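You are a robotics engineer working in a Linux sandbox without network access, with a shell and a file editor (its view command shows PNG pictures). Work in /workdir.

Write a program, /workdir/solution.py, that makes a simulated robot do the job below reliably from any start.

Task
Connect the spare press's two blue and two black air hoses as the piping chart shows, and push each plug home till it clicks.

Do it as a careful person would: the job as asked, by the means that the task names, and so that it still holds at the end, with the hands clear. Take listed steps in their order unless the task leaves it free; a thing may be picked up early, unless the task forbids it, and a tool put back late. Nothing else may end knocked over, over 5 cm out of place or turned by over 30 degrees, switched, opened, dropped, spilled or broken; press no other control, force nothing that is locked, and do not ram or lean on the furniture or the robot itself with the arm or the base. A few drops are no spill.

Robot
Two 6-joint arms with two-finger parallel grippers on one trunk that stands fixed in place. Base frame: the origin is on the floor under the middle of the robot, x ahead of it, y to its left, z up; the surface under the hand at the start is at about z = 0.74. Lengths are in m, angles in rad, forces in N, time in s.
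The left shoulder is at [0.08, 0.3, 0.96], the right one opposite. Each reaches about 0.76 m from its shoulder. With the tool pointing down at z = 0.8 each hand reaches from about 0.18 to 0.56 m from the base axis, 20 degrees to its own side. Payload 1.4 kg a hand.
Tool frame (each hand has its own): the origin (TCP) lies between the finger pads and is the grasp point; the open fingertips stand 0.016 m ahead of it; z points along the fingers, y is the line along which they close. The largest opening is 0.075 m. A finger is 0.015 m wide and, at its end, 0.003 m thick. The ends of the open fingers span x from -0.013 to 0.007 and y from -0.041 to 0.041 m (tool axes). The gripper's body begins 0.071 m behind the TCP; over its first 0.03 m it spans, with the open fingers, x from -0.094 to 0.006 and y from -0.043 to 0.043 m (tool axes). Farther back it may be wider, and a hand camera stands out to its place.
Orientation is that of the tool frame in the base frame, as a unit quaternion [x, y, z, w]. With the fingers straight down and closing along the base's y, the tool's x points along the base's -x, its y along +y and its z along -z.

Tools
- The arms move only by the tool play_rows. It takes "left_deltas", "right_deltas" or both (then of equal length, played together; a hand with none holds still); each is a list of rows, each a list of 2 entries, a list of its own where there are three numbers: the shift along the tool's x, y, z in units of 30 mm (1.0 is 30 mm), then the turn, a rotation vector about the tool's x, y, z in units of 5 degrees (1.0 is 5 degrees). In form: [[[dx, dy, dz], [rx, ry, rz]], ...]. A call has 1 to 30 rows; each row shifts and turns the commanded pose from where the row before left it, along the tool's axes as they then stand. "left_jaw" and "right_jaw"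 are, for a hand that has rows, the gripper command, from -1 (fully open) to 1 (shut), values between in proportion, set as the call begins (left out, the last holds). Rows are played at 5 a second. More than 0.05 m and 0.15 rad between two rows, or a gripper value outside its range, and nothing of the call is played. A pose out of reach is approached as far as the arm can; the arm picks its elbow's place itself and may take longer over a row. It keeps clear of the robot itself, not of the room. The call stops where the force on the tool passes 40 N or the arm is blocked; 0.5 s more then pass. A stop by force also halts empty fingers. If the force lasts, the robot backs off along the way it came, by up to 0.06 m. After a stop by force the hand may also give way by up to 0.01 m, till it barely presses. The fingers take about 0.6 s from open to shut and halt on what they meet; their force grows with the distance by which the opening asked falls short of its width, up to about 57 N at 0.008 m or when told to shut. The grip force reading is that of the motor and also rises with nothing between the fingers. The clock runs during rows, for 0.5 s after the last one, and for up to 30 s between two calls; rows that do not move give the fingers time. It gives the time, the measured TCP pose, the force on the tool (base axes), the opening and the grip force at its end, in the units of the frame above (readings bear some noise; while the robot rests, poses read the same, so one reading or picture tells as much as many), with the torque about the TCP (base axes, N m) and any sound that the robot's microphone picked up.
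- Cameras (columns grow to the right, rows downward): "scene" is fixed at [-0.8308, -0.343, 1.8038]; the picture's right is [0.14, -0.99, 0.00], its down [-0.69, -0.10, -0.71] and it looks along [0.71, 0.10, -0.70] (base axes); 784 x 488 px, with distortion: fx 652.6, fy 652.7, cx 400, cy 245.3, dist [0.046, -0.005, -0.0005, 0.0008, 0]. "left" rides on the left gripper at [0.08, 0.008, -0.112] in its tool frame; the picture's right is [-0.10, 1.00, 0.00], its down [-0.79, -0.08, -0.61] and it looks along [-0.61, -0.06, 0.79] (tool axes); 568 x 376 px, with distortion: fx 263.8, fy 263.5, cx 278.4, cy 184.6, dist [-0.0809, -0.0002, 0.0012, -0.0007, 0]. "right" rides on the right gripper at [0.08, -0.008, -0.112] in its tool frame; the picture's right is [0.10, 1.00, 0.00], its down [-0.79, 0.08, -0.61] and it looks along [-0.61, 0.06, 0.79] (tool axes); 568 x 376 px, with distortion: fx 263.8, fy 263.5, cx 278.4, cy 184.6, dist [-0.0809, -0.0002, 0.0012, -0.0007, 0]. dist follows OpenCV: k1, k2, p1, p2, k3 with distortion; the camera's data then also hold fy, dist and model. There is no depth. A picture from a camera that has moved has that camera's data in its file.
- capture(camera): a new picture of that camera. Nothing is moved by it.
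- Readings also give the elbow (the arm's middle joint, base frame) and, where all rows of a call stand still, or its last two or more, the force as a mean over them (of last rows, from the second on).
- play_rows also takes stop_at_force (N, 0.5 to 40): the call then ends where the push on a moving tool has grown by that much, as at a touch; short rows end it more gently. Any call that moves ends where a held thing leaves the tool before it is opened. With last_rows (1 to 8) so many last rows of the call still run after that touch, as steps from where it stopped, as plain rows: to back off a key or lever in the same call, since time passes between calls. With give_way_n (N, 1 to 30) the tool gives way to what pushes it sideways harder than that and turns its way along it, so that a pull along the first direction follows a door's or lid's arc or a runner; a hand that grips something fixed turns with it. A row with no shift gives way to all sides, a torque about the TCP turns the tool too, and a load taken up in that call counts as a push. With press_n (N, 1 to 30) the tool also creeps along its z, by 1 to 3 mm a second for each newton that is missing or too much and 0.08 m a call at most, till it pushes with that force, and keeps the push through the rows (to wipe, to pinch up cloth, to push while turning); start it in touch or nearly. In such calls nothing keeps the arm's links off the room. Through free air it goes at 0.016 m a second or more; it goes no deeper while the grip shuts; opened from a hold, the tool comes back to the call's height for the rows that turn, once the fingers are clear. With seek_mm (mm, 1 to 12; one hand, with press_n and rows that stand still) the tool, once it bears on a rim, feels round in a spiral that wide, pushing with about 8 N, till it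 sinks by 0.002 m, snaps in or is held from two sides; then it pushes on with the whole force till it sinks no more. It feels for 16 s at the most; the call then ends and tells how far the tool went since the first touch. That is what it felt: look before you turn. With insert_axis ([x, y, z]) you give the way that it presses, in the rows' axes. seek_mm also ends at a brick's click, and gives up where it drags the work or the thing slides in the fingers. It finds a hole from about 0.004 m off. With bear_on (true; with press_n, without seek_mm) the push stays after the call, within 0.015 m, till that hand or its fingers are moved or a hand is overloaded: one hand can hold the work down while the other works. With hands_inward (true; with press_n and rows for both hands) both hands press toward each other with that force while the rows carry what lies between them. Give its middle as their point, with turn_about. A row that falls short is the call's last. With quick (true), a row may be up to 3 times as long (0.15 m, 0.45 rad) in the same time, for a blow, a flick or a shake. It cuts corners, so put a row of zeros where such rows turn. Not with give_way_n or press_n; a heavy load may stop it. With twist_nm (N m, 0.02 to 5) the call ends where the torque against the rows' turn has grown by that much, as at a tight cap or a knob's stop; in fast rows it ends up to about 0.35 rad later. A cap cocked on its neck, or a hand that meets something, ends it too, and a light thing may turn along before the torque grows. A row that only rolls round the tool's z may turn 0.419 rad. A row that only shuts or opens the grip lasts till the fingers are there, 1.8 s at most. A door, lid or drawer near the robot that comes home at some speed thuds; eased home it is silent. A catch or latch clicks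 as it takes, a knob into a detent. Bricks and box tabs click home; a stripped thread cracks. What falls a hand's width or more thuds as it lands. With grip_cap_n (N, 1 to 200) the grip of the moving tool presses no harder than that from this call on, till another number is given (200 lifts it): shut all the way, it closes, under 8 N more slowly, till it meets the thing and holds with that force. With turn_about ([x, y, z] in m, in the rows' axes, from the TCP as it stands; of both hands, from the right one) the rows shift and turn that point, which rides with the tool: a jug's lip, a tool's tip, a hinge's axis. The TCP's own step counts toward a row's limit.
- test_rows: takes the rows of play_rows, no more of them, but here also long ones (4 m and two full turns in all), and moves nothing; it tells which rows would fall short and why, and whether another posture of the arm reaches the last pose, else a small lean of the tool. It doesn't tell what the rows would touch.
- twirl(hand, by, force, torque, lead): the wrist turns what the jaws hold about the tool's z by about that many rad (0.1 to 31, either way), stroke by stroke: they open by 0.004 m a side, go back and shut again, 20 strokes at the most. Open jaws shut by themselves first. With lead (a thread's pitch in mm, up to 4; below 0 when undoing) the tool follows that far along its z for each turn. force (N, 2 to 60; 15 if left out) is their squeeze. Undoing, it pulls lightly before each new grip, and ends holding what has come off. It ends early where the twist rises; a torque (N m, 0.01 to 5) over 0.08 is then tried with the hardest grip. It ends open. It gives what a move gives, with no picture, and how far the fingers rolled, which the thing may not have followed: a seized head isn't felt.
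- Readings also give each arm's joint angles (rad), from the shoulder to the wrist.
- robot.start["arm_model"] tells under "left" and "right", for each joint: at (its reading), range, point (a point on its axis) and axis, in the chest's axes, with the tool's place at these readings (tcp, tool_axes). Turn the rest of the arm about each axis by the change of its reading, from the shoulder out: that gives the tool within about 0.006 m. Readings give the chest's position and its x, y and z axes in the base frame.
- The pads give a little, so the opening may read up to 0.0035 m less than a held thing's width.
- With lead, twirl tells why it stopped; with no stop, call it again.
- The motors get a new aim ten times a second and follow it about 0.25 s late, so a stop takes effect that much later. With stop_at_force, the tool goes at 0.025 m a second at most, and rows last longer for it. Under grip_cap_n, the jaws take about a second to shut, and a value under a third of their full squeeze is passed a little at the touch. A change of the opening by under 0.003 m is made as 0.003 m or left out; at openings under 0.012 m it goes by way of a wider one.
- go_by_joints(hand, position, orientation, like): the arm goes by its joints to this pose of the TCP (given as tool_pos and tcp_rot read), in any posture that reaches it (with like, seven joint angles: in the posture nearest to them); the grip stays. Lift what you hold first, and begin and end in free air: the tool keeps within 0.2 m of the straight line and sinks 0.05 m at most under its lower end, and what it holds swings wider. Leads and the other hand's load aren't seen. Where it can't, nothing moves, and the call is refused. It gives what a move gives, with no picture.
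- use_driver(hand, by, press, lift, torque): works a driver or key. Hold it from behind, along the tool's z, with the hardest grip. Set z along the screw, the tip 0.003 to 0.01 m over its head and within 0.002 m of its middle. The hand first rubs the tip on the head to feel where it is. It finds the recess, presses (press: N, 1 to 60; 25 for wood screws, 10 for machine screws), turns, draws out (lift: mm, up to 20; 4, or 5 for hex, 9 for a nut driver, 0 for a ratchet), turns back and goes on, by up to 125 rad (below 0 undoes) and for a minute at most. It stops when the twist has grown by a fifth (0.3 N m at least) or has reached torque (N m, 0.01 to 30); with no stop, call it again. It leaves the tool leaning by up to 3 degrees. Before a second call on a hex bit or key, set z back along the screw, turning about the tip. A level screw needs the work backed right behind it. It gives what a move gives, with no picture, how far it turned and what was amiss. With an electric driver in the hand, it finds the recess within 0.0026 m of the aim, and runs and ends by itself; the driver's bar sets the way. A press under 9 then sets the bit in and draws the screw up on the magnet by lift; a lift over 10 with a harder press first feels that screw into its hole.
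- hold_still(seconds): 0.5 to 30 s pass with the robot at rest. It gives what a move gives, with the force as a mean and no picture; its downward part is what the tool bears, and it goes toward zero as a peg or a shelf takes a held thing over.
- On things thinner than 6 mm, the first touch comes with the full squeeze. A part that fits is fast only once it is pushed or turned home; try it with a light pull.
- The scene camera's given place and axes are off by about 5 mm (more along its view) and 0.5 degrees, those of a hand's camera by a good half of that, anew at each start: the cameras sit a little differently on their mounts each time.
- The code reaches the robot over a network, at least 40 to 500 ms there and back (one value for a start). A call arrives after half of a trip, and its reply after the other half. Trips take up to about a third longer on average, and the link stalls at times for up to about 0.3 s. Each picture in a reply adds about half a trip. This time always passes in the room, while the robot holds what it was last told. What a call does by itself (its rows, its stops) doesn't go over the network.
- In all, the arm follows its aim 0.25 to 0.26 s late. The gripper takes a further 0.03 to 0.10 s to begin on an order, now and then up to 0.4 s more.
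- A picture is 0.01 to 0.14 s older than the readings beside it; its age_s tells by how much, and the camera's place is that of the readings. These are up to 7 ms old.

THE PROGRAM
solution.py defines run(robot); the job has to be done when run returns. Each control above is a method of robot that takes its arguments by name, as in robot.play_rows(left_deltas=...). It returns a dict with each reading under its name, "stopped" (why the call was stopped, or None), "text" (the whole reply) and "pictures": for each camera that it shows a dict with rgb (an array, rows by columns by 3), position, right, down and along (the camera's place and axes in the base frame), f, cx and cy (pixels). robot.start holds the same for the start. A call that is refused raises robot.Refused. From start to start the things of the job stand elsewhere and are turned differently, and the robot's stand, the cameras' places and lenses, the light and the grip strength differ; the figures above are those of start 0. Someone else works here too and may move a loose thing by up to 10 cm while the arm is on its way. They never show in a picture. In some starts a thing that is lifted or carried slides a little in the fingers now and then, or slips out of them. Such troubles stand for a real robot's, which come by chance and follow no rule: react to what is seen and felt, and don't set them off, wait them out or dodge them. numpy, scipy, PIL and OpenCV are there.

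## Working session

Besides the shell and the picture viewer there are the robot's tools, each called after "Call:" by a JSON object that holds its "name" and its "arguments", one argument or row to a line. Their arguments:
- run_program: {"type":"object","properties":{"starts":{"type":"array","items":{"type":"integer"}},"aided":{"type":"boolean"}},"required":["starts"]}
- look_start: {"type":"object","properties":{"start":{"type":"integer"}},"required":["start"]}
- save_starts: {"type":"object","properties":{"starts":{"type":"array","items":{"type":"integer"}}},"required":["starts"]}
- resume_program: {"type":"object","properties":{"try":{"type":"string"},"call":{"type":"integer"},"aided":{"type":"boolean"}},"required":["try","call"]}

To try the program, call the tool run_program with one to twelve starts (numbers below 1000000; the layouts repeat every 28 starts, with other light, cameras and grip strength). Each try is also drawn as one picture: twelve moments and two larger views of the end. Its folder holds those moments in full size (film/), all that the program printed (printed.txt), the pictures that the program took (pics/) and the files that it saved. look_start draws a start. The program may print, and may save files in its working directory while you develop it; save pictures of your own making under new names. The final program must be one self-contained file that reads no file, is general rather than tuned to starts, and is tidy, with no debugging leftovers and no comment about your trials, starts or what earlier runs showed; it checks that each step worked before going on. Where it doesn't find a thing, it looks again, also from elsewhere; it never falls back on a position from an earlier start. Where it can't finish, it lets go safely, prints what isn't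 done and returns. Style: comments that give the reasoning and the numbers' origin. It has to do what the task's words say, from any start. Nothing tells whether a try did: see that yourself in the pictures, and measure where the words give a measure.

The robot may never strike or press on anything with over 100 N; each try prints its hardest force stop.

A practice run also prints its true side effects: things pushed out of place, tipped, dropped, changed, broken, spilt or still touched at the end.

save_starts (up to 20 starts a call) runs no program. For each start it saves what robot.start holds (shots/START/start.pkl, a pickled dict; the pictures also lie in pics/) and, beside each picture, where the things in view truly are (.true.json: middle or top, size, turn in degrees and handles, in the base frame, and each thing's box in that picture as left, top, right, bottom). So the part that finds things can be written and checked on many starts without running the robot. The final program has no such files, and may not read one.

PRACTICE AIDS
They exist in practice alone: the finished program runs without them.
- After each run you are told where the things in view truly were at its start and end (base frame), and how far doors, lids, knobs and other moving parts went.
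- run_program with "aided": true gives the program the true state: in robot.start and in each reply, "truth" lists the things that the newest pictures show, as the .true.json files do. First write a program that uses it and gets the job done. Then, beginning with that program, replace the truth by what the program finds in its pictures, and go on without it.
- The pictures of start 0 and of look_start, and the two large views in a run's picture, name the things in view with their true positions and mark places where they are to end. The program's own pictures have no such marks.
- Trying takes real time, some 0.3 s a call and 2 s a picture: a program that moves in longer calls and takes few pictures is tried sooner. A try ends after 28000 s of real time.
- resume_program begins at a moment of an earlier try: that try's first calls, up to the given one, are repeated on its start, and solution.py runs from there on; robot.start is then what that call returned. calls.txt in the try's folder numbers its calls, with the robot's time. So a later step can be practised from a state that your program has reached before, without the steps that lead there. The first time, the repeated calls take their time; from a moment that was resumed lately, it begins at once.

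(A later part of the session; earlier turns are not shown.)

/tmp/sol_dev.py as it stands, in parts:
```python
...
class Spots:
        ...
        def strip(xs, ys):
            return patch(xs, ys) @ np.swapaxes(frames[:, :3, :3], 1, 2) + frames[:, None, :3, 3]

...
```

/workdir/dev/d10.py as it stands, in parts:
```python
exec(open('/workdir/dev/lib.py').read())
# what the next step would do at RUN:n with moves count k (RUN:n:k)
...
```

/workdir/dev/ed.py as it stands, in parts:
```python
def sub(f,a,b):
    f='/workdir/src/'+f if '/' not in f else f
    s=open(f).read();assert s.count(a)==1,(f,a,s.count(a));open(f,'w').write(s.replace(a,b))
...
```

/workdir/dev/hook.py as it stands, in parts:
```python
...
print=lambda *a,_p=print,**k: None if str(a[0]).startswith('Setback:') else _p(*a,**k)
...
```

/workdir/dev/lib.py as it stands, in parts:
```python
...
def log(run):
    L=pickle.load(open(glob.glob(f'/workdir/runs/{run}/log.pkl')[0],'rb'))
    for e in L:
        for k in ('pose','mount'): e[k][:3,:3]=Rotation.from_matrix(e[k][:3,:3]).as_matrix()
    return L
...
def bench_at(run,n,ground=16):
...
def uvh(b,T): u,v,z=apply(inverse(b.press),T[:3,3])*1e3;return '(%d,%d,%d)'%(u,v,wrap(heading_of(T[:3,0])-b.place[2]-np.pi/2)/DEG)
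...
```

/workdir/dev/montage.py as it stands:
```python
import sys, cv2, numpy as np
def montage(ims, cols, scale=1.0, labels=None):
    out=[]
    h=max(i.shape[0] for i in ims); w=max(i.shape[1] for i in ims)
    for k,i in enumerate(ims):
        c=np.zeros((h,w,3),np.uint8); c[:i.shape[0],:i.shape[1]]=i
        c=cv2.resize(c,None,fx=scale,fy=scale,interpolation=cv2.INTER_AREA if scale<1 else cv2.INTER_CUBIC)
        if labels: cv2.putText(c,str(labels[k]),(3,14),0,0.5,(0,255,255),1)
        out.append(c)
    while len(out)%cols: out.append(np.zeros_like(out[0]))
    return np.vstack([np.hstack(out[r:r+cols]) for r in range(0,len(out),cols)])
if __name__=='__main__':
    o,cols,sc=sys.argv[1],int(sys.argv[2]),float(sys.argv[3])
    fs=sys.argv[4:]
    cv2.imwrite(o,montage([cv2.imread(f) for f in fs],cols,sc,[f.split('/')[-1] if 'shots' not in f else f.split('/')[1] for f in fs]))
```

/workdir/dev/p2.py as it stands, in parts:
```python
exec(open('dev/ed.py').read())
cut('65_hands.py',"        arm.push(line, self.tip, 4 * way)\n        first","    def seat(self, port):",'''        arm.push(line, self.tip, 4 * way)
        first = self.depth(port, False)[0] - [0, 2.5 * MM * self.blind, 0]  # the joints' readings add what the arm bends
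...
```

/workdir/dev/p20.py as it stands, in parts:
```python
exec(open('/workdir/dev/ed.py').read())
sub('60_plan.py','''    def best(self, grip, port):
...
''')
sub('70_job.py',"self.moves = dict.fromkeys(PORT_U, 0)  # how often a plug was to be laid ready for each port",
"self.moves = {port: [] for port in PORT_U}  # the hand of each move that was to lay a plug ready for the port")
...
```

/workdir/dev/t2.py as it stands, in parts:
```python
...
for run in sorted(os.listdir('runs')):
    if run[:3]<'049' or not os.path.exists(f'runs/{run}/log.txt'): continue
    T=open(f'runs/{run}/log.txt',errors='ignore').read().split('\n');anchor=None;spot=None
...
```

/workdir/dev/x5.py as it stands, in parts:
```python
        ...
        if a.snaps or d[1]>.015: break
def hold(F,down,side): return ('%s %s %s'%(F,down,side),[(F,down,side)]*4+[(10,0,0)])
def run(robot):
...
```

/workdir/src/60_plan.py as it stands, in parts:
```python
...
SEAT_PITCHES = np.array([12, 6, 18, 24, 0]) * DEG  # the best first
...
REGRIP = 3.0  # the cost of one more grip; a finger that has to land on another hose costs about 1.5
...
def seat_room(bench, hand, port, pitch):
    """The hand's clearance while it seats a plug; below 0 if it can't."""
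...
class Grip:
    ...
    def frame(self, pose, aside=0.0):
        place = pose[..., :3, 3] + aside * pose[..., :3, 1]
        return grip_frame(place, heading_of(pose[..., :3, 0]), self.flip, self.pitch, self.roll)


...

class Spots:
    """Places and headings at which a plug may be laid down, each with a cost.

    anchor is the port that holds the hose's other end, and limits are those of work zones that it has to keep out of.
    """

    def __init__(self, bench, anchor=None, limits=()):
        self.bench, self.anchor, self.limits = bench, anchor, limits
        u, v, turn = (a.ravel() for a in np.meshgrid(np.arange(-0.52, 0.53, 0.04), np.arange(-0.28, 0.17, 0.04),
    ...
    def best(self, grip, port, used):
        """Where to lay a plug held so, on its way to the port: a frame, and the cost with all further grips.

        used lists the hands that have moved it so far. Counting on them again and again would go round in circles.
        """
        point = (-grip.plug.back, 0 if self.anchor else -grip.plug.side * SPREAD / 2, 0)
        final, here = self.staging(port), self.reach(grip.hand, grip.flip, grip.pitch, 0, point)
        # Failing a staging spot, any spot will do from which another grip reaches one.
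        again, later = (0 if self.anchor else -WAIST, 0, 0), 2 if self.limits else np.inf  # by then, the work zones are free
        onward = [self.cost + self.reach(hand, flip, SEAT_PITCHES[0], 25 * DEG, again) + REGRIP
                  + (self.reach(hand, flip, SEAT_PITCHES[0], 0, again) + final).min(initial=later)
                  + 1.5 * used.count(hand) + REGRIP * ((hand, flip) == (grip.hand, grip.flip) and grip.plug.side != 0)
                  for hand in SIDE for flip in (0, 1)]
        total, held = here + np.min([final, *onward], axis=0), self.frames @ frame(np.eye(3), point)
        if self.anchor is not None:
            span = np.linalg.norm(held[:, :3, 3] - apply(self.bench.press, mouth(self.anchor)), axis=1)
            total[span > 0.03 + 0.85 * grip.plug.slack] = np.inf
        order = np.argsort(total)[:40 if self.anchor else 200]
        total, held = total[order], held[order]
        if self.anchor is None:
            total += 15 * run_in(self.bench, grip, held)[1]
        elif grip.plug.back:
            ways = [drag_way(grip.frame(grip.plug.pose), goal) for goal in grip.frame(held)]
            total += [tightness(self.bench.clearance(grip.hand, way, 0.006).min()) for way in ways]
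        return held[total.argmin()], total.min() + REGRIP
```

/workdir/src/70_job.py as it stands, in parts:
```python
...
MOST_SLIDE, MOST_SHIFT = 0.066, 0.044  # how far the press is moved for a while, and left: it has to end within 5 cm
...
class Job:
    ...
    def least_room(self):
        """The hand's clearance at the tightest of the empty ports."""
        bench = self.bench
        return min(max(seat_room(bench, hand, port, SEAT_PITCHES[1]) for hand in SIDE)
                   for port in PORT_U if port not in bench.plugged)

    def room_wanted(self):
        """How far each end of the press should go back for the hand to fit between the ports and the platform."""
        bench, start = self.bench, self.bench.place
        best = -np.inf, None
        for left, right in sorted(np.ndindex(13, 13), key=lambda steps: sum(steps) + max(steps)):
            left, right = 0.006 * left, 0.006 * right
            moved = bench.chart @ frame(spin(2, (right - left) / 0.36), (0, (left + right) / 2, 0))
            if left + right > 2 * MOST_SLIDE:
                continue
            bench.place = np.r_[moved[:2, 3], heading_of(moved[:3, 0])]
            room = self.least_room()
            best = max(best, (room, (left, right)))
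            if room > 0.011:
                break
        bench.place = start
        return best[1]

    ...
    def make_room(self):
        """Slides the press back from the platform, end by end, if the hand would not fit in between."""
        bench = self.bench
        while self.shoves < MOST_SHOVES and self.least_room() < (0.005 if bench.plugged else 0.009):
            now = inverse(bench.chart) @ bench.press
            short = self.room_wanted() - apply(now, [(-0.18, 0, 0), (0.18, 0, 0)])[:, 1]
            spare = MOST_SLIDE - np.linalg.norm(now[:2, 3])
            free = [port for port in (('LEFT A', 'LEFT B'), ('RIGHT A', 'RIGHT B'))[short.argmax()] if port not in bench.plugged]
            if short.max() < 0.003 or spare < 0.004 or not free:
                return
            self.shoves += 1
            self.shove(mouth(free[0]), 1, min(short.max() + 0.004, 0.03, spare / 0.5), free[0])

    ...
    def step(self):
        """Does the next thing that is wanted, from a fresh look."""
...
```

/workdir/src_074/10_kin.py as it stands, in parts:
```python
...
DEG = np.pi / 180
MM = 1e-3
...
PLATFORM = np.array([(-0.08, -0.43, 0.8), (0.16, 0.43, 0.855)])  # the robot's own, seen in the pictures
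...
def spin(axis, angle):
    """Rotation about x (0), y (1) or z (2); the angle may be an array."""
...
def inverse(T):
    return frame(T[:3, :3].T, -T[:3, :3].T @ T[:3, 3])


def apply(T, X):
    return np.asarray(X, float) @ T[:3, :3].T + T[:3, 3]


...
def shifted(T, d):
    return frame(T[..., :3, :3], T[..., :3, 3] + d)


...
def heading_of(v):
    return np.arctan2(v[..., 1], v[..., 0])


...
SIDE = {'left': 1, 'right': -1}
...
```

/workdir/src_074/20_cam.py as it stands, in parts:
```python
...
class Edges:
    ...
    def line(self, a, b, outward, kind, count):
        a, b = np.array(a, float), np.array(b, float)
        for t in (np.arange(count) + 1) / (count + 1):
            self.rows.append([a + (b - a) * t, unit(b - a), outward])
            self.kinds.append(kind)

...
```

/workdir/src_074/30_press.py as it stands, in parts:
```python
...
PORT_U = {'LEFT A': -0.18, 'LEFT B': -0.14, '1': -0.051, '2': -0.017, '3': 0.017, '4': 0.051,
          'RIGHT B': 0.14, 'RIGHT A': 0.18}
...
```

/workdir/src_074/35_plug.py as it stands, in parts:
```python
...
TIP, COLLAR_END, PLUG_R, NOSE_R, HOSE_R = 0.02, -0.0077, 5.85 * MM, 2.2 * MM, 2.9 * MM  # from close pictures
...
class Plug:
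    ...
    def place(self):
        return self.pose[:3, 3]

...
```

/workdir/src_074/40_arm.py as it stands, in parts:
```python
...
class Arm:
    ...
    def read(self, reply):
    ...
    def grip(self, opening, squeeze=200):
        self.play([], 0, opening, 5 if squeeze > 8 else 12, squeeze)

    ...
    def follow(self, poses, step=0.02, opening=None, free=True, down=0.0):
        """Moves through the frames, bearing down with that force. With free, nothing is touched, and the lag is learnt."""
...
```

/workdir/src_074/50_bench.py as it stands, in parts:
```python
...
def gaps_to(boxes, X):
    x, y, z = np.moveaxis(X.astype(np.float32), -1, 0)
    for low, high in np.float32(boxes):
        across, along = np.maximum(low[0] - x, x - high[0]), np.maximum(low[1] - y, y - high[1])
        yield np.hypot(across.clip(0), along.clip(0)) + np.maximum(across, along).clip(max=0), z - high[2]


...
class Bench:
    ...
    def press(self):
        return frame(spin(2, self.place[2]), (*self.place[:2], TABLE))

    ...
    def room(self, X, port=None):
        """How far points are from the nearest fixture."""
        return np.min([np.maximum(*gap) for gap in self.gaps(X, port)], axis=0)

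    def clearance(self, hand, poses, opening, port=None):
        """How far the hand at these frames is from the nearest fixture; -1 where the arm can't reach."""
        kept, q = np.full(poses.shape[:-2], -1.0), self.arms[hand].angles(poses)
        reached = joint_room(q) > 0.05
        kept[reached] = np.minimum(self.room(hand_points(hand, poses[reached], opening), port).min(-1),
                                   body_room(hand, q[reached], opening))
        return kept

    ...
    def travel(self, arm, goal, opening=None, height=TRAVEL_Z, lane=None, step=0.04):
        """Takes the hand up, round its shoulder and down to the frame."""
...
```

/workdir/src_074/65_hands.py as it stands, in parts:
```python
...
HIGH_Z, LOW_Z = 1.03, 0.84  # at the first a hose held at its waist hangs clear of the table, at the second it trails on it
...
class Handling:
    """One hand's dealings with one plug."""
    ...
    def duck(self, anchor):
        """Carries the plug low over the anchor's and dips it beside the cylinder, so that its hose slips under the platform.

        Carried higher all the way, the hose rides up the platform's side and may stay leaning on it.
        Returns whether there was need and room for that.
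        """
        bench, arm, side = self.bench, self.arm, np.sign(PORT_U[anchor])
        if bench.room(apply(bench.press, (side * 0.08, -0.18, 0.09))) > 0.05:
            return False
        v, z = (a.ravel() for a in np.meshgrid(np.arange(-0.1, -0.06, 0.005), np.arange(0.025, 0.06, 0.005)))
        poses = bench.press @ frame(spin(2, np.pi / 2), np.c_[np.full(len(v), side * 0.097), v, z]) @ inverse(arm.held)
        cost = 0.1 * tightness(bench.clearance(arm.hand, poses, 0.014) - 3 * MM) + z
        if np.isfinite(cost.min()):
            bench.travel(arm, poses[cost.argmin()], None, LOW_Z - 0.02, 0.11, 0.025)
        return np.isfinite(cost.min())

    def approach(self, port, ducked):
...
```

```bash
cd /workdir && cat > dev/d11.py <<'EOF'
exec(open('/workdir/dev/lib.py').read())
# A/B of the onward costs at each choice of a lay in these runs
import re,inspect
class Stop(Exception): pass
def fake(s,grip,spot,port,anchor=None):
    OUT.append('%s %s %s'%(port,grip and (uvh(b,grip.plug.pose),grip.hand,grip.flip,round(grip.pitch/DEG),'%.2f'%grip.plug.back),'SEAT' if spot is None else uvh(b,spot)));raise Stop
Job.bring=fake;Job.make_room=lambda s:None;Job.survey=lambda s,c:None;Job.free_hose=lambda s:False
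new=Spots.best
src=open('/workdir/src/60_plan.py').read();src=src[src.index('class Spots'):].replace("+ 1.5 * used.count(hand) + REGRIP * ((hand, flip) == (grip.hand, grip.flip) and grip.plug.side != 0)","")
ns=dict(globals());exec(src,ns);old=ns['Spots'].best
for run in sys.argv[1:]:
    used={p:[] for p in PORT_U};seen=set();port=None
    for l in open(f'runs/{run}/log.txt'):
        m=re.match(r'\[(\d+)\] choose (\d|\w+ [AB]) (.*)',l)
        if m: n,port,lay=int(m[1]),m[2],not l.strip().endswith('None');line=l.strip()
        m=re.match(r'\[(\d+)\] take \w+ \S+ (\w+)',l)
        if m and port and lay:
            job,b=bench_at(run,n,40);OUT=[]
            for f in (old,new):
                Spots.best=f;job.moves={p:list(v) for p,v in used.items()};job.clearings=dict.fromkeys(PORT_U,0)
                try: job.step()
                except Stop: pass
            print(run,n,'same' if OUT[0]==OUT[1] else '\n   real '+line[:120]+'\n   old '+OUT[0]+'\n   new '+OUT[1],flush=True)
            used[port].append(m[2]);port=None
EOF
(timeout 500 python3 dev/d11.py 074_start168 074_start169 074_start171 074_start173 > /tmp/o1 2>&1 &  timeout 500 python3 dev/d11.py 074_start178 074_start180 074_start185 074_start190 > /tmp/o2 2>&1; wait); cat /tmp/o1 /tmp/o2
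```

```text
074_start168 203 same
074_start168 257 same
074_start168 419 same
074_start169 254 same
074_start169 308 same
074_start169 354 same
074_start169 543 same
074_start169 588 same
074_start169 782 same
074_start171 222 same
074_start171 275 same
074_start171 448 same
074_start173 223 same
074_start173 270 same
074_start173 309 same
074_start173 459 same
074_start173 621 same
074_start178 183 same
074_start178 234 same
074_start178 436 same
074_start178 485 same
074_start178 530 same
074_start178 572 same
074_start178 793 same
074_start178 834 same
074_start178 877 same
074_start180 224 same
074_start180 272 same
074_start180 438 same
074_start180 618 same
074_start185 119 
   real [119] choose RIGHT B (None, [np.float64(0.48), np.float64(-0.36)]) of 2 ('(-348,-293,25)', 0.164) (-392,-402,29)
   old RIGHT B ('(-348,-293,25)', 'left', 0, 12, '0.16') (-392,-402,29)
   new RIGHT B ('(-291,-299,-27)', 'left', 1, 12, '0.17') (-400,-210,0)
074_start185 269 same
074_start185 319 same
074_start185 609 same
074_start190 195 same
074_start190 248 same
074_start190 415 same
074_start190 468 same
074_start190 699 same
```

```bash
cd /workdir && python3 - <<'EOF'
exec(open('/workdir/dev/ed.py').read())
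sub('60_plan.py',"""        onward = [self.cost""","""        idle = (grip.hand, grip.flip) if grip.plug.side and not self.limits else None  # the same hold again gains nothing
        onward = [self.cost""")
sub('60_plan.py',"REGRIP * ((hand, flip) == (grip.hand, grip.flip) and grip.plug.side != 0)","REGRIP * ((hand, flip) == idle)")
EOF
python3 dev/duckstat.py 66; grep -n "seat 4" -A22 runs/074_start171/log.txt | cut -c1-180; sed -n 1,40p src/30_press.py
```

```text
16 074_start171 591 4 97 -93 775 corner 102 -128 pitch -2 top max 862 end [824]
32 074_start190 660 4 96 -77 783 corner 74 -121 pitch 1 top max 816 end [787]
32 074_start168 576 4 96 -93 768 corner 120 -136 pitch 3 top max 812 end [786]
34 074_start190 587 4 96 -74 780 corner 74 -121 pitch 3 top max 815 end [786]
43 074_start173 583 4 96 -92 778 corner 115 -150 pitch 8 top max 812 end [788]
44 074_start190 375 2 97 -63 790 corner 74 -121 pitch 8 top max 811 end [798]
114 073_start188 1388 1 -95 -73 768 corner 47 -143 pitch 13 top max 826 end [801]
33
120:[586] seat 4
121-[587]  held [-13.5  -0.1   9.3] tilt 2.4 true (4, 0.784) w 0.0122 crowd 0.01
122-[591]   duck (97,-93,0) z 775 blu[-292 -154  744]^747 blu[  92 -141  775]^786 bla[ 138 -180  773]^786 bla[ -54 -159  773]^785
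123-[596]   tip [-0.6 -7.8 23.1] [-0.  1.]   true [-0.1 -9.1 24.6] dir [1. 2.] press [ 326. -421.]
124-[598]   tip [ 0.3 -9.3 23.4] [0. 0.]   true [  1.3 -10.8  24.6] dir [2. 2.] press [ 326. -421.]
125-[600]   tip [  0.4 -13.5   0.2] [-0. -0.]   true [  0.9 -14.4   1.2] dir [1. 1.] press [ 326. -421.]
126-[604]   tip [ 0.6 -7.5  0.4] [ 0. -0.]   true [ 1.1 -8.6  2.2] dir [2. 1.] press [ 326. -421.]
127-[608]   tip [ 1.2 -3.1 -0.2] [0. 0.]   true [ 1.9 -4.4  1.6] dir [2. 2.] press [ 326. -421.]
128-[612]   tip [ 0.5 -3.2  0.3] [ 0. -0.]   true [ 0.8 -5.   1.2] dir [1. 1.] press [ 326. -421.]
129-[616]   fed [ 0.2  1.5 -1. ]
130-[618]   tip [ 0.   2.  -0.9] [-0. -0.]   true [0.5 0.9 1.2] dir [1. 1.] press [ 326. -421.]
131-[620]   tip [0.  5.4 0. ] [-0.  0.]   true [0.2 4.5 0.9] dir [-0. -0.] press [ 326. -421.]
132-[621]   tip [-0.   5.3  0.1] [-0.  0.]   true [0.2 4.5 0.9] dir [-0. -0.] press [ 326. -421.]
133-[623]   tip [-0.   6.6  0.2] [-0.  0.]   true [-0.3  5.3  0.9] dir [-0. -0.] press [ 326. -421.]
134-[624]    > ['heard: snap']
135-[624]   pushes 4:4.4/-1^0.0 11:8.9/0^0.0 15:6.8/1^-1.2 16:10.8/2^-1.9
136-[641] scan u(-320,-48,1)0.1 u(-292,-49,3)0.0
137-[641] choose LEFT A () of 2 ('(-292,-49,3)', 0.0) None
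138-[641] take blue (-292,-49,3) right flip 0 pitch 12 roll 0 crowd 0.01
139-[662] seat LEFT A
140-[663]  held [-10.7  -0.2  12.9] tilt 2.3 true (4, 0.785) w 0.0125 crowd 0.00
141-[666]   tip [ 1.3 -9.6 50. ] [-0. -1.]   true [  2.6 -11.9  50.6] dir [1. 2.] press [ 326. -421.]
142-[668]   tip [ 0.3 -9.5 26.3] [1. 0.]   true [  1.5 -11.7  26.9] dir [2. 3.] press [ 326. -421.]


# ---------------------------------------------------------------- the press
# Its frame: u runs from LEFT to RIGHT, v backwards, z up from the table. The sizes were measured
# in hand pictures, with the plate's 0.42 m as the scale.

PORT_U = {'LEFT A': -0.18, 'LEFT B': -0.14, '1': -0.051, '2': -0.017, '3': 0.017, '4': 0.051,
          'RIGHT B': 0.14, 'RIGHT A': 0.18}
# The piping chart: each hose's colour, its port on a cylinder and its port on the valve. In this order
# no plug has to go between two others, and the widest hose hangs low, under the black one beside it.
HOSES = (('black', 'LEFT B', '3'), ('blue', 'RIGHT A', '2'), ('black', 'RIGHT B', '4'), ('blue', 'LEFT A', '1'))
COLOUR_OF = {port: colour for colour, *ports in HOSES for port in ports}
MOUTH_V, PORT_Z, BORE, RING = -0.0597, 0.0451, 2.26 * MM, 6.95 * MM
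PLATE_U, PLATE_V, PLATE_TOP, BLOCK_TOP, BEVEL = 0.2108, 0.0653, 0.01, 0.0653, (-0.0467, 0.063)
PORT_LABEL, NAME_LABEL = (0.0113, -0.043, -0.023), (0.1273, 0.1925, 0.0002, 0.0208)
PRESS_BOXES = np.array([[(-PLATE_U, -PLATE_V, 0), (PLATE_U, PLATE_V, PLATE_TOP)],
                        [(-0.0705, -0.047, 0), (0.0705, -0.007, BLOCK_TOP)],  # valve
                        [(-0.022, -0.022, 0), (0.022, -0.009, 0.094)],  # its knob
                        [(-0.104, 0.005, 0), (0.104, 0.05, 0.06)],  # rams and work
                        [(-0.195, -0.047, 0), (-0.123, 0.048, BLOCK_TOP)],  # cylinders
                        [(0.123, -0.047, 0), (0.195, 0.048, BLOCK_TOP)],
                        [(-0.125, -0.008, 0), (-0.104, 0.05, 0.086)],  # uprights
                        [(0.104, -0.008, 0), (0.125, 0.05, 0.086)]])


def mouth(port):
    return np.array([PORT_U[port], MOUTH_V, PORT_Z])


def press_edges():
    edges = Edges()

    def label(u0, u1, v0, v1, kind, count, front):
        edges.line((u0, *front), (u1, *front), (0, -1, 0), kind, count)
        edges.line((u0, v1, BLOCK_TOP), (u1, v1, BLOCK_TOP), (0, 1, 0), kind, count)
        for u, out in ((u0, -1), (u1, 1)):
            edges.line((u, v0, BLOCK_TOP), (u, v1, BLOCK_TOP), (out, 0, 0), kind, 3)

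    for port, u in PORT_U.items():
        # The block's bright bevel outshines the label's front edge right behind it.
```

```bash
cd /workdir && python3 - <<'EOF'
exec(open('/workdir/dev/ed.py').read())
sub('65_hands.py',"""        if np.isfinite(cost.min()):
            bench.travel(arm, poses[cost.argmin()], None, LOW_Z - 0.02, 0.11, 0.025)
        return np.isfinite(cost.min())
""","""        if cost.min() == np.inf:
            return False
        bench.travel(arm, poses[cost.argmin()], None, LOW_Z - 0.02, 0.11, 0.025)
        # It stays low till its tail is 33 mm from the platform: rising nearer to that, the hose hooks round the corner.
        way = shifted(poses[cost.argmin()], np.outer(np.arange(0, 0.051, 0.01), -side * bench.press[:3, 0]))
        tips, tails = ((way @ arm.held @ (x, 0, 0, 1))[:, :3] for x in (TIP, -TIP))
        free = np.cumprod((bench.clearance(arm.hand, way, 0.014) > 4 * MM) & (bench.room(tips) > 7 * MM))
        last = np.argmax(free * next(gaps_to([PLATFORM], tails))[0].clip(max=0.033))
        if last:
            arm.follow(way[1:last + 1], 0.012)
        return True
""")
EOF
cat > dev/d12.py <<'EOF'
exec(open('/workdir/dev/lib.py').read())
for spec in sys.argv[1:]:
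    run,n,anchor=spec.split(':');job,b=bench_at(run,int(n),0);anchor=anchor.replace('_',' ')
    arm=[a for a in b.arms.values() if a.held is not None][0]
    h=Handling.__new__(Handling);h.bench,h.arm=b,arm
    def show(P):
        T=P@arm.held;print('   ',uvh(b,T),'z %d'%(T[2,3]*1e3),'gap %d'%(1e3*next(gaps_to([PLATFORM],apply(T,[(-TIP,0,0)])))[0][0]),'clear %d'%(1e3*b.clearance(arm.hand,P[None],.014)[0]),'tip %d'%(1e3*b.room(apply(T,(TIP,0,0)))))
    b.travel=lambda a,P,*k:show(P);arm.follow=lambda Ps,*k:[show(P) for P in Ps]
    print(spec);print(h.duck(anchor))
EOF
python3 dev/d12.py 074_start171:591:RIGHT_B 074_start190:660:RIGHT_B 074_start190:587:RIGHT_B 074_start168:576:RIGHT_B 074_start173:583:RIGHT_B 074_start190:375:RIGHT_A; cat src/40_arm.py
```

```text
074_start171:591:RIGHT_B
    (97,-89,0) z 775 gap 19 clear 15 tip 25
    (87,-89,0) z 775 gap 23 clear 9 tip 25
    (77,-89,0) z 775 gap 29 clear 9 tip 21
    (67,-89,0) z 775 gap 35 clear 9 tip 13
True
074_start190:660:RIGHT_B
    (97,-75,0) z 785 gap 34 clear 16 tip 27
True
074_start190:587:RIGHT_B
    (96,-74,0) z 780 gap 34 clear 14 tip 27
True
074_start168:576:RIGHT_B
    (97,-85,0) z 770 gap 39 clear 14 tip 20
True
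074_start173:583:RIGHT_B
    (97,-90,0) z 780 gap 44 clear 19 tip 30
True
074_start190:375:RIGHT_A
    (97,-65,0) z 790 gap 43 clear 16 tip 26
True


# ---------------------------------------------------------------- moving an arm
# Measured by pushing: each joint is a spring between its aim and its angle (N m / rad), and
# friction leaves it short of the aim by about DEAD_BAND (rad).

STIFFNESS = np.array([80, 80, 80, 10, 10, 10.0])
DEAD_BAND = np.array([5, 14, 12, 12, 12, 12]) * 1e-3
WIDEST, SHUT = 0.075, 0.0
SHORT = 'the arm fell short'


def droop(q):
    """What shoulder and elbow bend, unread, under the hand: 0.05 rad per metre of lever, fitted to pictures."""
    fore = np.hypot(*FOREARM) * np.sin(q[..., 1] + q[..., 2] - np.arctan2(FOREARM[1], FOREARM[0]))
    return 0.05 * (fore[..., None] * [0, 1, 1, 0, 0, 0] + UPPER_ARM * np.sin(q[..., 1:2]) * [0, 1, 0, 0, 0, 0])


def nodded(pose, point, way, angles):
    """The frame, tipped by each angle about one of its points, so that the way ahead dips or rises."""
    pivot = frame(spin(2, heading_of(way)), apply(pose, point))
    return pivot @ frame(spin(1, np.array(angles, float)), np.zeros(3)) @ inverse(pivot) @ pose


class Setback(Exception):
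    """A step did not work out; the job goes on from a fresh look."""


class Arm:
    """One arm. Frames given to it are true ones: it allows for what its joint readings are off by."""

    def __init__(self, robot, hand):
        self.robot, self.hand = robot, hand
        # What each joint is off by, the tool's place in the first posture, and how far the arm's foot leans back.
        self.error = np.array([0, -0.015, -0.005, 0, 0, 0, 0, 0, 0, 0.016])  # as pictures show on average
        self.lag = np.array([-DEAD_BAND, DEAD_BAND])  # aim less angle, after turning either way
        self.aim, self.aim_known = None, False  # the commanded frame, and whether that is beyond doubt
        self.snaps, self.pops, self.shot = 0, 0, None  # plugs were heard to snap in and to pop out
        self.held = None  # the frame of what the fingers hold, in tool axes
        self.read(robot.start)
        self.first = self.q
        self.given_mount = inverse(tool_frame(hand, self.q)) @ camera_frame(robot.start['pictures'][hand])
        self.mount = self.given_mount

    def read(self, reply):
        q, s = reply[f'{self.hand}_joint angles'], SIDE[self.hand]
        q = np.array([-s * q[0], q[1], q[3], q[4], s * (q[5] - np.pi / 2), s * q[6]])
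        # The tool's place is given more finely than the angles.
        rest = reply[f'{self.hand}_tool_pos'] - tool_frame(self.hand, q)[:3, 3]
        self.q = q + np.linalg.pinv(jacobian(self.hand, q), rcond=0.05) @ rest
        self.opening = reply[f'{self.hand}_width']
        self.force = np.array(reply[f'{self.hand}_force'])
        heard = ' '.join(line for line in reply['text'].split('\n') if line.startswith('heard'))
        self.snaps += 'snap' in heard or 'click' in heard
        self.pops += 'pop' in heard

    def footing(self, error):
        """The frame in which the arm stands: whatever is off, the readings are true to millimetres where the hand starts."""
        R, bent = spin(1, -error[9]), tool_frame(self.hand, self.first + droop(self.first) + error[:6])
        return frame(R, tool_frame(self.hand, self.first)[:3, 3] + error[6:9] - R @ bent[:3, 3])

    def pose_with(self, error):
        return self.footing(error) @ tool_frame(self.hand, self.q + droop(self.q) + error[:6])

    @property
    def pose(self):
        return self.pose_with(self.error)

    def angles(self, poses):
        """What the joints read at these true frames; NaN where out of reach."""
        q = joints_for(self.hand, inverse(self.footing(self.error)) @ np.asarray(poses))
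        return q - droop(q) - self.error[:6]

    def reachable(self, poses):
        return poses[~np.isnan(self.angles(poses)).any(1)]

    def within_reach(self, poses):
        """The frames, each drawn toward the shoulder as far as it takes to reach it with a bent elbow."""
        for _ in range(30):
            far = ~(self.angles(poses)[..., 2] > 0.7)
            poses = shifted(poses, 0.01 * far[..., None] * level(heading_of(arm_base(self.hand) - poses[..., :3, 3])))
        return poses

    def look(self):
        picture = self.robot.capture(camera=self.hand)['pictures'][self.hand]
        shot = Shot(picture, self.pose @ self.mount, self.opening)
        shot.mask_hand(self.mount)
        shot.maps, self.shot = materials(shot), shot
        return shot

    def take_hold(self):
        """Makes the commanded frame known again, by commanding the present one."""
        here = tool_frame(self.hand, self.q)
        try:
            self.read(self.robot.go_by_joints(hand=self.hand, position=here[:3, 3].tolist(),
                                              orientation=Rotation.from_matrix(here[:3, :3]).as_quat().tolist()))
            self.aim, self.aim_known = here, True
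        except self.robot.Refused:  # it is tried again before the next move
            self.aim = here if self.aim is None else self.aim

    def play(self, aims, step, opening=None, pause=0, squeeze=None):
        """Commands the joint angles in turn, step metres a row. Returns why it was stopped, or None."""
        goals = [tool_frame(self.hand, q) for q in aims]
        jaw = {} if opening is None else {f'{self.hand}_jaw': float(1 - 2 * opening / WIDEST)}
        if squeeze:
            jaw['grip_cap_n'] = squeeze
        while True:
            if not self.aim_known:
                self.take_hold()
            frames = [self.aim]
            for goal in goals:
                whole = untwist(inverse(frames[-1]) @ goal)
                # Nearly stretched, the elbow has far to go for a short way, and the hand dips if that is hurried.
                bend = np.nan_to_num(np.ptp(joints_for(self.hand, np.array([frames[-1], goal]))[:, 2]))
                count = int(max(np.linalg.norm(whole[3:]) / step, np.linalg.norm(whole[:3]) / min(5 * step, 0.14),
                                bend / (5 * step))) + 1
                frames += list(frames[-1] @ twist(whole * np.arange(1, count + 1)[:, None] / count))
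            frames, goals = frames[:31] + frames[-1:] * pause, frames[31:]
            rows = [untwist(inverse(before) @ after) for before, after in zip(frames, frames[1:])]
            rows = [[(row[3:] / 0.03).tolist(), (row[:3] / (5 * DEG)).tolist()] for row in rows]
            try:
                reply = self.robot.play_rows(**{f'{self.hand}_deltas': rows}, **jaw)
            except self.robot.Refused as why:
                raise Setback(str(why)) from why
            self.read(reply)
            self.aim, stopped = frames[-1], reply['stopped'] or (SHORT if 'short by' in reply['text'] else None)
            if stopped:
                self.aim, self.aim_known = None, False
            if reply['stopped'] or not goals:
                return stopped

    def grip(self, opening, squeeze=200):
        self.play([], 0, opening, 5 if squeeze > 8 else 12, squeeze)

    def joints(self, poses):
        q = self.angles(poses)
        if np.isnan(q).any():
            raise Setback('a pose is out of reach')
        return np.clip(q, JOINT_LOW - [0, 0, 0.1, 0, 0, 0] + 0.035, JOINT_HIGH - 0.035)

    def lead(self, turn):
        """What to add to the aims, so that joints turning so get there. Idle ones are held mid-band."""
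        return self.lag.mean(0) + np.clip(turn / 0.0015, -1, 1) * (self.lag[1] - self.lag[0]) / 2

    def give(self, force, point=(0, 0, 0)):
        """How far the joints' springs give under that force (a vector, N) at a point of the tool."""
        return force @ jacobian(self.hand, self.q, point) / STIFFNESS

    def follow(self, poses, step=0.02, opening=None, free=True, down=0.0):
        """Moves through the frames, bearing down with that force. With free, nothing is touched, and the lag is learnt."""
        goals = self.joints(poses)
        turns = np.diff(np.vstack([self.q, goals]), axis=0)
        aims = goals + self.lead(turns) + self.give(-down * UP)
        stopped = self.play(aims, step, opening)
        if stopped == SHORT:  # maybe only on the way
            stopped = self.play(aims[-1:], step)
            if stopped in (None, SHORT) and np.linalg.norm(self.pose[:3, 3] - poses[-1][:3, 3]) < (0.012 if free else 0.03):
                return
        if stopped:
            raise Setback(stopped)
        if free and (np.abs(aims[-1] - self.q) > 4.5 * DEAD_BAND).any():  # more than friction accounts for
            self.aim_known = False
            return
        for j in np.flatnonzero((np.abs(turns[-1]) > 0.0015) & free):
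            way = int(turns[-1, j] > 0)
            seen = np.clip(aims[-1, j] - self.q[j], -3.5 * DEAD_BAND[j], 3.5 * DEAD_BAND[j])
            self.lag[way, j] += 0.7 * (seen - self.lag[way, j])
            band = np.clip(self.lag[1, j] - self.lag[0, j], DEAD_BAND[j], 4.5 * DEAD_BAND[j])
            self.lag[1 - way, j] = self.lag[way, j] + (-band if way else band)

    def settle(self, goal, within=MM, point=(0, 0, 0), tries=4):
        """Closes in on the frame till the given point of the tool is there."""
        for _ in range(tries):
            miss = untwist(inverse(self.pose) @ goal)[:3]
            if np.linalg.norm(apply(self.pose, point) - apply(goal, point)) < within and np.abs(miss).max() < 0.02:
                return
            self.follow([goal], 0.012)

    def push(self, line, point, force, nods=(0,)):
        """Pushes with that force (a vector, N) at a point of the tool, keeping the attitude of the frame line.

        The aim is the frame on the line that the tool has got to, plus what the springs give under
        the force. Pressing by the robot's own control would fold the soft wrist instead. While it
        pushes, the tool tips up or down about the point by each of the nods in turn.
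        """
        way = unit(force * [1, 1, 0])
        goal = shifted(line, way * (way @ (apply(self.pose, point) - apply(line, point)) + 2 * MM))
        goals = nodded(goal, point, way, nods)
        q, give = self.joints(goals[~np.isnan(self.angles(goals)).any(1) | (np.array(nods) == 0)]), self.give(force, point)
        aims = list(q + give)
        # A call that ends 0.1 m short of its aim counts as blocked and drops the push, so it ends with less.
        beyond = np.linalg.norm((tool_frame(self.hand, aims[-1]) - tool_frame(self.hand, self.q))[:3, 3])
        if beyond > 0.08:
            aims += aims[-1:] * 3 + [q[-1] + give * 0.08 / beyond]
        return self.play(aims, 0.016)

    def relax(self):
        """Takes the push off, without moving."""
        self.play([self.q + self.lag.mean(0)], 0.025)
```

```bash
cd /workdir && python3 - <<'EOF'
exec(open('/workdir/dev/ed.py').read())
sub('70_job.py','''        """How far each end of the press should go back for the hand to fit between the ports and the platform."""
''','''        """How far each end of the press should go back for the hand to fit between the ports and the platform.

        Where a short slide gives it, more room is asked for, which keeps the hoses off the platform too.
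        """
''')
sub('70_job.py',"if room > 0.011:","if room > (0.017 if left + right < MOST_SLIDE else 0.011):")
sub('70_job.py',"(0.005 if bench.plugged else 0.009)","(0.005 if bench.plugged else 0.014)")
EOF
cat > dev/d13.py <<'EOF'
exec(open('/workdir/dev/lib.py').read())
import re,os
done=set()
for f in sorted(glob.glob('runs/0[67]*/log.txt'))[::-1]:
    run=f[5:-8];lay=int(run.split('start')[1].split('_')[0])%28 if re.match(r'\d+_start\d+$',run) else None
    if lay is None or lay in done or not os.path.exists(f'runs/{run}/log.pkl'): continue
    txt=open(f).read();m=re.search(r'\[(\d+)\] scan',txt)
    if not m or int(m[1])>70: continue
    done.add(lay);job,b=bench_at(run,int(m[1]),0);b.chart=b.press
    old=re.search(r'room wanted (.*)',txt);t=time.time()
    r=job.least_room();w=job.room_wanted()
    print(lay,run,'room %d'%(r*1e3),'new',np.round(np.array(w)*1e3),'old',old and old[1],'shoves',txt.count('shoved'),'%.1fs'%(time.time()-t),flush=True)
EOF
timeout 550 python3 dev/d13.py | sort -n
```

```text
0 074_start168 room -1 new [30. 36.] old (0.012, 0.03) shoves 1 1.2s
1 074_start169 room -17 new [42. 42.] old (0.048, 0.036000000000000004) shoves 4 1.7s
2 073_start170 room 13 new [48.  0.] old None shoves 0 1.1s
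3 074_start171 room -11 new [12. 54.] old (0.006, 0.054) shoves 2 1.6s
4 073_start172 room 13 new [48.  0.] old None shoves 0 1.2s
5 074_start173 room -2 new [ 6. 54.] old (0.0, 0.054) shoves 2 1.3s
6 073_start174 room 13 new [48.  0.] old None shoves 0 1.2s
7 073_start175 room 13 new [48.  0.] old None shoves 0 1.5s
8 073_start176 room 13 new [48.  0.] old None shoves 0 1.2s
9 064_start121 room -29 new [66. 60.] old (0.066, 0.06) shoves 6 3.7s
10 074_start178 room 13 new [48.  0.] old None shoves 0 1.4s
11 064_start123 room -18 new [54. 54.] old (0.06, 0.048) shoves 6 3.0s
12 074_start180 room -2 new [12. 48.] old (0.0, 0.048) shoves 2 1.2s
13 064_start125 room -27 new [72. 60.] old (0.07200000000000001, 0.06) shoves 6 3.3s
14 074_start182 room -17 new [18. 42.] old (0.018000000000000002, 0.042) shoves 4 1.2s
15 074_start183 room 13 new [42.  0.] old None shoves 0 2.6s
16 064_start156 room -14 new [ 0. 72.] old (0.0, 0.07200000000000001) shoves 4 2.0s
17 074_start185 room -4 new [36. 30.] old (0.036000000000000004, 0.036000000000000004) shoves 5 1.0s
18 073_start186 room -15 new [ 6. 60.] old (0.0, 0.054) shoves 1 1.5s
19 074_start187 room 13 new [54.  0.] old None shoves 0 1.4s
20 074_start48 room -22 new [42. 42.] old (0.042, 0.03) shoves 3 1.7s
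21 064_start133 room -18 new [54. 48.] old (0.048, 0.054) shoves 5 2.2s
22 074_start190 room -8 new [30. 36.] old (0.006, 0.042) shoves 1 1.1s
24 073_start192 room 13 new [48.  0.] old None shoves 0 1.3s
25 063_start109 room -22 new [42. 54.] old (0.036000000000000004, 0.042) shoves 4 2.6s
27 064_start139 room -16 new [ 0. 72.] old (0.0, 0.07200000000000001) shoves 3 1.8s
```

```bash
cd /workdir && cat > dev/d14.py <<'EOF'
exec(open('/workdir/dev/lib.py').read())
for run,cases in (('073_start170',[(0,0),(48,0),(48,48)]),('074_start171',[(6,54),(12,54),(18,60),(24,66),(40,60),(60,72)]),('074_start168',[(12,30),(30,36),(30,48)]),('074_start190',[(6,42),(30,36),(30,54)])):
    job,b=bench_at(run,60,0);b.chart=b.press
    for l,r in cases:
        moved=b.chart@frame(spin(2,(r-l)/360),(0,(l+r)/2e3,0));b.place=np.r_[moved[:2,3],heading_of(moved[:3,0])]
        print(run,l,r,[round(1e3*max(seat_room(b,h,p,SEAT_PITCHES[1]) for h in SIDE),1) for p in PORT_U],'corner',(apply(inverse(b.press),(0.16,0.43*np.sign(b.place[1]),0))*1e3)[:2].round())
EOF
python3 dev/d14.py; grep -h "shoved" runs/074_start171/log.txt runs/074_start190/log.txt runs/074_start168/log.txt | cut -c1-200
```

```text
073_start170 0 0 [np.float64(13.2), np.float64(13.2), np.float64(13.2), np.float64(13.2), np.float64(13.2), np.float64(13.2), np.float64(13.2), np.float64(13.2)] corner [-448. -335.]
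073_start170 48 0 [np.float64(13.2), np.float64(13.2), np.float64(13.2), np.float64(13.2), np.float64(13.2), np.float64(13.2), np.float64(13.2), np.float64(13.2)] corner [-396. -415.]
073_start170 48 48 [np.float64(13.2), np.float64(13.2), np.float64(13.2), -1000.0, -1000.0, np.float64(13.2), np.float64(13.2), np.float64(13.2)] corner [-448. -383.]
074_start171 6 54 [np.float64(13.2), np.float64(13.2), np.float64(13.2), np.float64(13.2), np.float64(13.2), np.float64(13.1), np.float64(13.2), np.float64(13.2)] corner [ 106. -135.]
074_start171 12 54 [np.float64(13.2), np.float64(13.2), np.float64(13.2), np.float64(13.2), np.float64(13.2), np.float64(13.2), np.float64(13.2), np.float64(13.2)] corner [ 108. -136.]
074_start171 18 60 [np.float64(13.2), np.float64(13.2), np.float64(13.2), np.float64(13.2), np.float64(13.2), np.float64(13.2), np.float64(13.2), np.float64(13.2)] corner [ 107. -142.]
074_start171 24 66 [np.float64(13.2), np.float64(13.2), np.float64(13.2), np.float64(13.2), np.float64(13.2), np.float64(13.2), np.float64(13.2), np.float64(13.2)] corner [ 106. -148.]
074_start171 40 60 [np.float64(13.2), np.float64(13.2), np.float64(13.2), np.float64(13.2), np.float64(13.2), np.float64(13.2), np.float64(13.2), np.float64(13.2)] corner [ 115. -147.]
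074_start171 60 72 [np.float64(13.2), np.float64(13.2), np.float64(13.2), np.float64(13.2), np.float64(13.2), np.float64(13.2), np.float64(13.2), np.float64(13.2)] corner [ 118. -160.]
074_start168 12 30 [np.float64(13.2), np.float64(13.2), np.float64(13.2), np.float64(13.2), np.float64(13.2), np.float64(13.2), np.float64(13.2), np.float64(13.2)] corner [ 119. -143.]
074_start168 30 36 [np.float64(13.2), np.float64(13.2), np.float64(13.2), np.float64(13.2), np.float64(13.2), np.float64(13.2), np.float64(13.2), np.float64(13.2)] corner [ 124. -151.]
074_start168 30 48 [np.float64(13.2), np.float64(13.2), np.float64(13.2), np.float64(13.2), np.float64(13.2), np.float64(13.2), np.float64(13.2), np.float64(13.2)] corner [ 118. -161.]
074_start190 6 42 [np.float64(13.2), np.float64(13.2), np.float64(13.2), np.float64(13.2), np.float64(13.2), np.float64(12.0), np.float64(13.2), np.float64(13.2)] corner [  76. -126.]
074_start190 30 36 [np.float64(13.2), np.float64(13.2), np.float64(13.2), np.float64(13.2), np.float64(13.2), np.float64(13.2), np.float64(13.2), np.float64(13.2)] corner [  86. -129.]
074_start190 30 54 [np.float64(13.2), np.float64(13.2), np.float64(13.2), np.float64(13.2), np.float64(13.2), np.float64(13.2), np.float64(13.2), np.float64(13.2)] corner [  79. -142.]
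[66] shoved RIGHT A 0.03 F 19.0779 moved [ 4.2  3.5 14.4] err [-0.6  7. ] room [13, 13, 13, 13, 13, 1, 3, 13]
[91] shoved RIGHT A 0.0244 F 19.6202 moved [ 7.1  3.5 26.8] err [0.8 7. ] room [13, 13, 13, 13, 13, 10, 13, 13]
[61] shoved RIGHT A 0.03 F 18.7051 moved [ 6.3  0.8 17.6] err [-2.8  8. ] room [13, 13, 13, 13, 10, 10, 13, 13]
[63] shoved RIGHT A 0.03 F 21.0883 moved [ 4.1 -2.1 14.3] err [-3.1 -3.3] room [13, 13, 13, 13, 13, 9, 13, 13]
```

```bash
cd /workdir && python3 - <<'EOF'
exec(open('/workdir/dev/ed.py').read())
sub('70_job.py','''        """How far each end of the press should go back for the hand to fit between the ports and the platform.

        Where a short slide gives it, more room is asked for, which keeps the hoses off the platform too.
        """
''','''        """How far each end of the press should go back for the hand to fit between the ports and the platform."""
''')
sub('70_job.py',"if room > (0.017 if left + right < MOST_SLIDE else 0.011):","if room > 0.011:  # the neighbouring fittings leave 13 mm")
sub('70_job.py',"(0.005 if bench.plugged else 0.014)","(0.005 if bench.plugged else 0.009)")
EOF
diff -r src src_074; sh dev/build.sh; ls runs | sed 's/.*start//' | sed 's/_.*//' | sort -n | uniq | tr '\n' ' '
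```

```text
diff -r src/60_plan.py src_074/60_plan.py
234,238c234,235
<     def best(self, grip, port, used):
<         """Where to lay a plug held so, on its way to the port: a frame, and the cost with all further grips.
< 
<         used lists the hands that have moved it so far. Counting on them again and again would go round in circles.
<         """
---
>     def best(self, grip, port):
>         """Where to lay a plug held so, on its way to the port: a frame, and the cost with all further grips."""
243d239
<         idle = (grip.hand, grip.flip) if grip.plug.side and not self.limits else None  # the same hold again gains nothing
246d241
<                   + 1.5 * used.count(hand) + REGRIP * ((hand, flip) == idle)
diff -r src/65_hands.py src_074/65_hands.py
336,346c336,338
<         if cost.min() == np.inf:
<             return False
<         bench.travel(arm, poses[cost.argmin()], None, LOW_Z - 0.02, 0.11, 0.025)
<         # It stays low till its tail is 33 mm from the platform: rising nearer to that, the hose hooks round the corner.
<         way = shifted(poses[cost.argmin()], np.outer(np.arange(0, 0.051, 0.01), -side * bench.press[:3, 0]))
<         tips, tails = ((way @ arm.held @ (x, 0, 0, 1))[:, :3] for x in (TIP, -TIP))
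<         free = np.cumprod((bench.clearance(arm.hand, way, 0.014) > 4 * MM) & (bench.room(tips) > 7 * MM))
<         last = np.argmax(free * next(gaps_to([PLATFORM], tails))[0].clip(max=0.033))
<         if last:
<             arm.follow(way[1:last + 1], 0.012)
<         return True
---
>         if np.isfinite(cost.min()):
>             bench.travel(arm, poses[cost.argmin()], None, LOW_Z - 0.02, 0.11, 0.025)
>         return np.isfinite(cost.min())
diff -r src/70_job.py src_074/70_job.py
20c20
<         self.moves = {port: [] for port in PORT_U}  # the hand of each move that was to lay a plug ready for the port
---
>         self.moves = dict.fromkeys(PORT_U, 0)  # how often a plug was to be laid ready for each port
118c118
<         paths, fuss = [], 0 if anchor else np.clip(15 - 1.5 * len(self.moves[port]), 0, 12)
---
>         paths, fuss = [], 0 if anchor else np.clip(15 - 1.5 * self.moves[port], 0, 12)
141c141
<                 spot, more = spots.best(grip, port, self.moves[port])
---
>                 spot, more = spots.best(grip, port)
151,152c151
<         if spot is not None:
<             self.moves[port].append(grip.hand)
---
>         self.moves[port] += spot is not None
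218c217
<             if room > 0.011:  # the neighbouring fittings leave 13 mm
---
>             if room > 0.011:
412c411
<         while setbacks < MOST_SETBACKS and sum(map(len, self.moves.values())) < MOST_MOVES:
---
>         while setbacks < MOST_SETBACKS and sum(self.moves.values()) < MOST_MOVES:
0 1 2 3 4 5 6 7 8 9 10 11 12 13 14 15 16 17 18 19 20 21 22 23 24 25 26 27 32 39 40 42 44 46 48 49 52 55 56 57 58 59 61 62 63 65 69 70 72 74 76 77 80 83 85 88 93 97 100 102 104 105 108 109 111 121 123 125 128 130 132 133 139 156 158 160 168 169 170 171 172 173 174 175 176 178 180 182 183 185 186 187 188 190 192 
```

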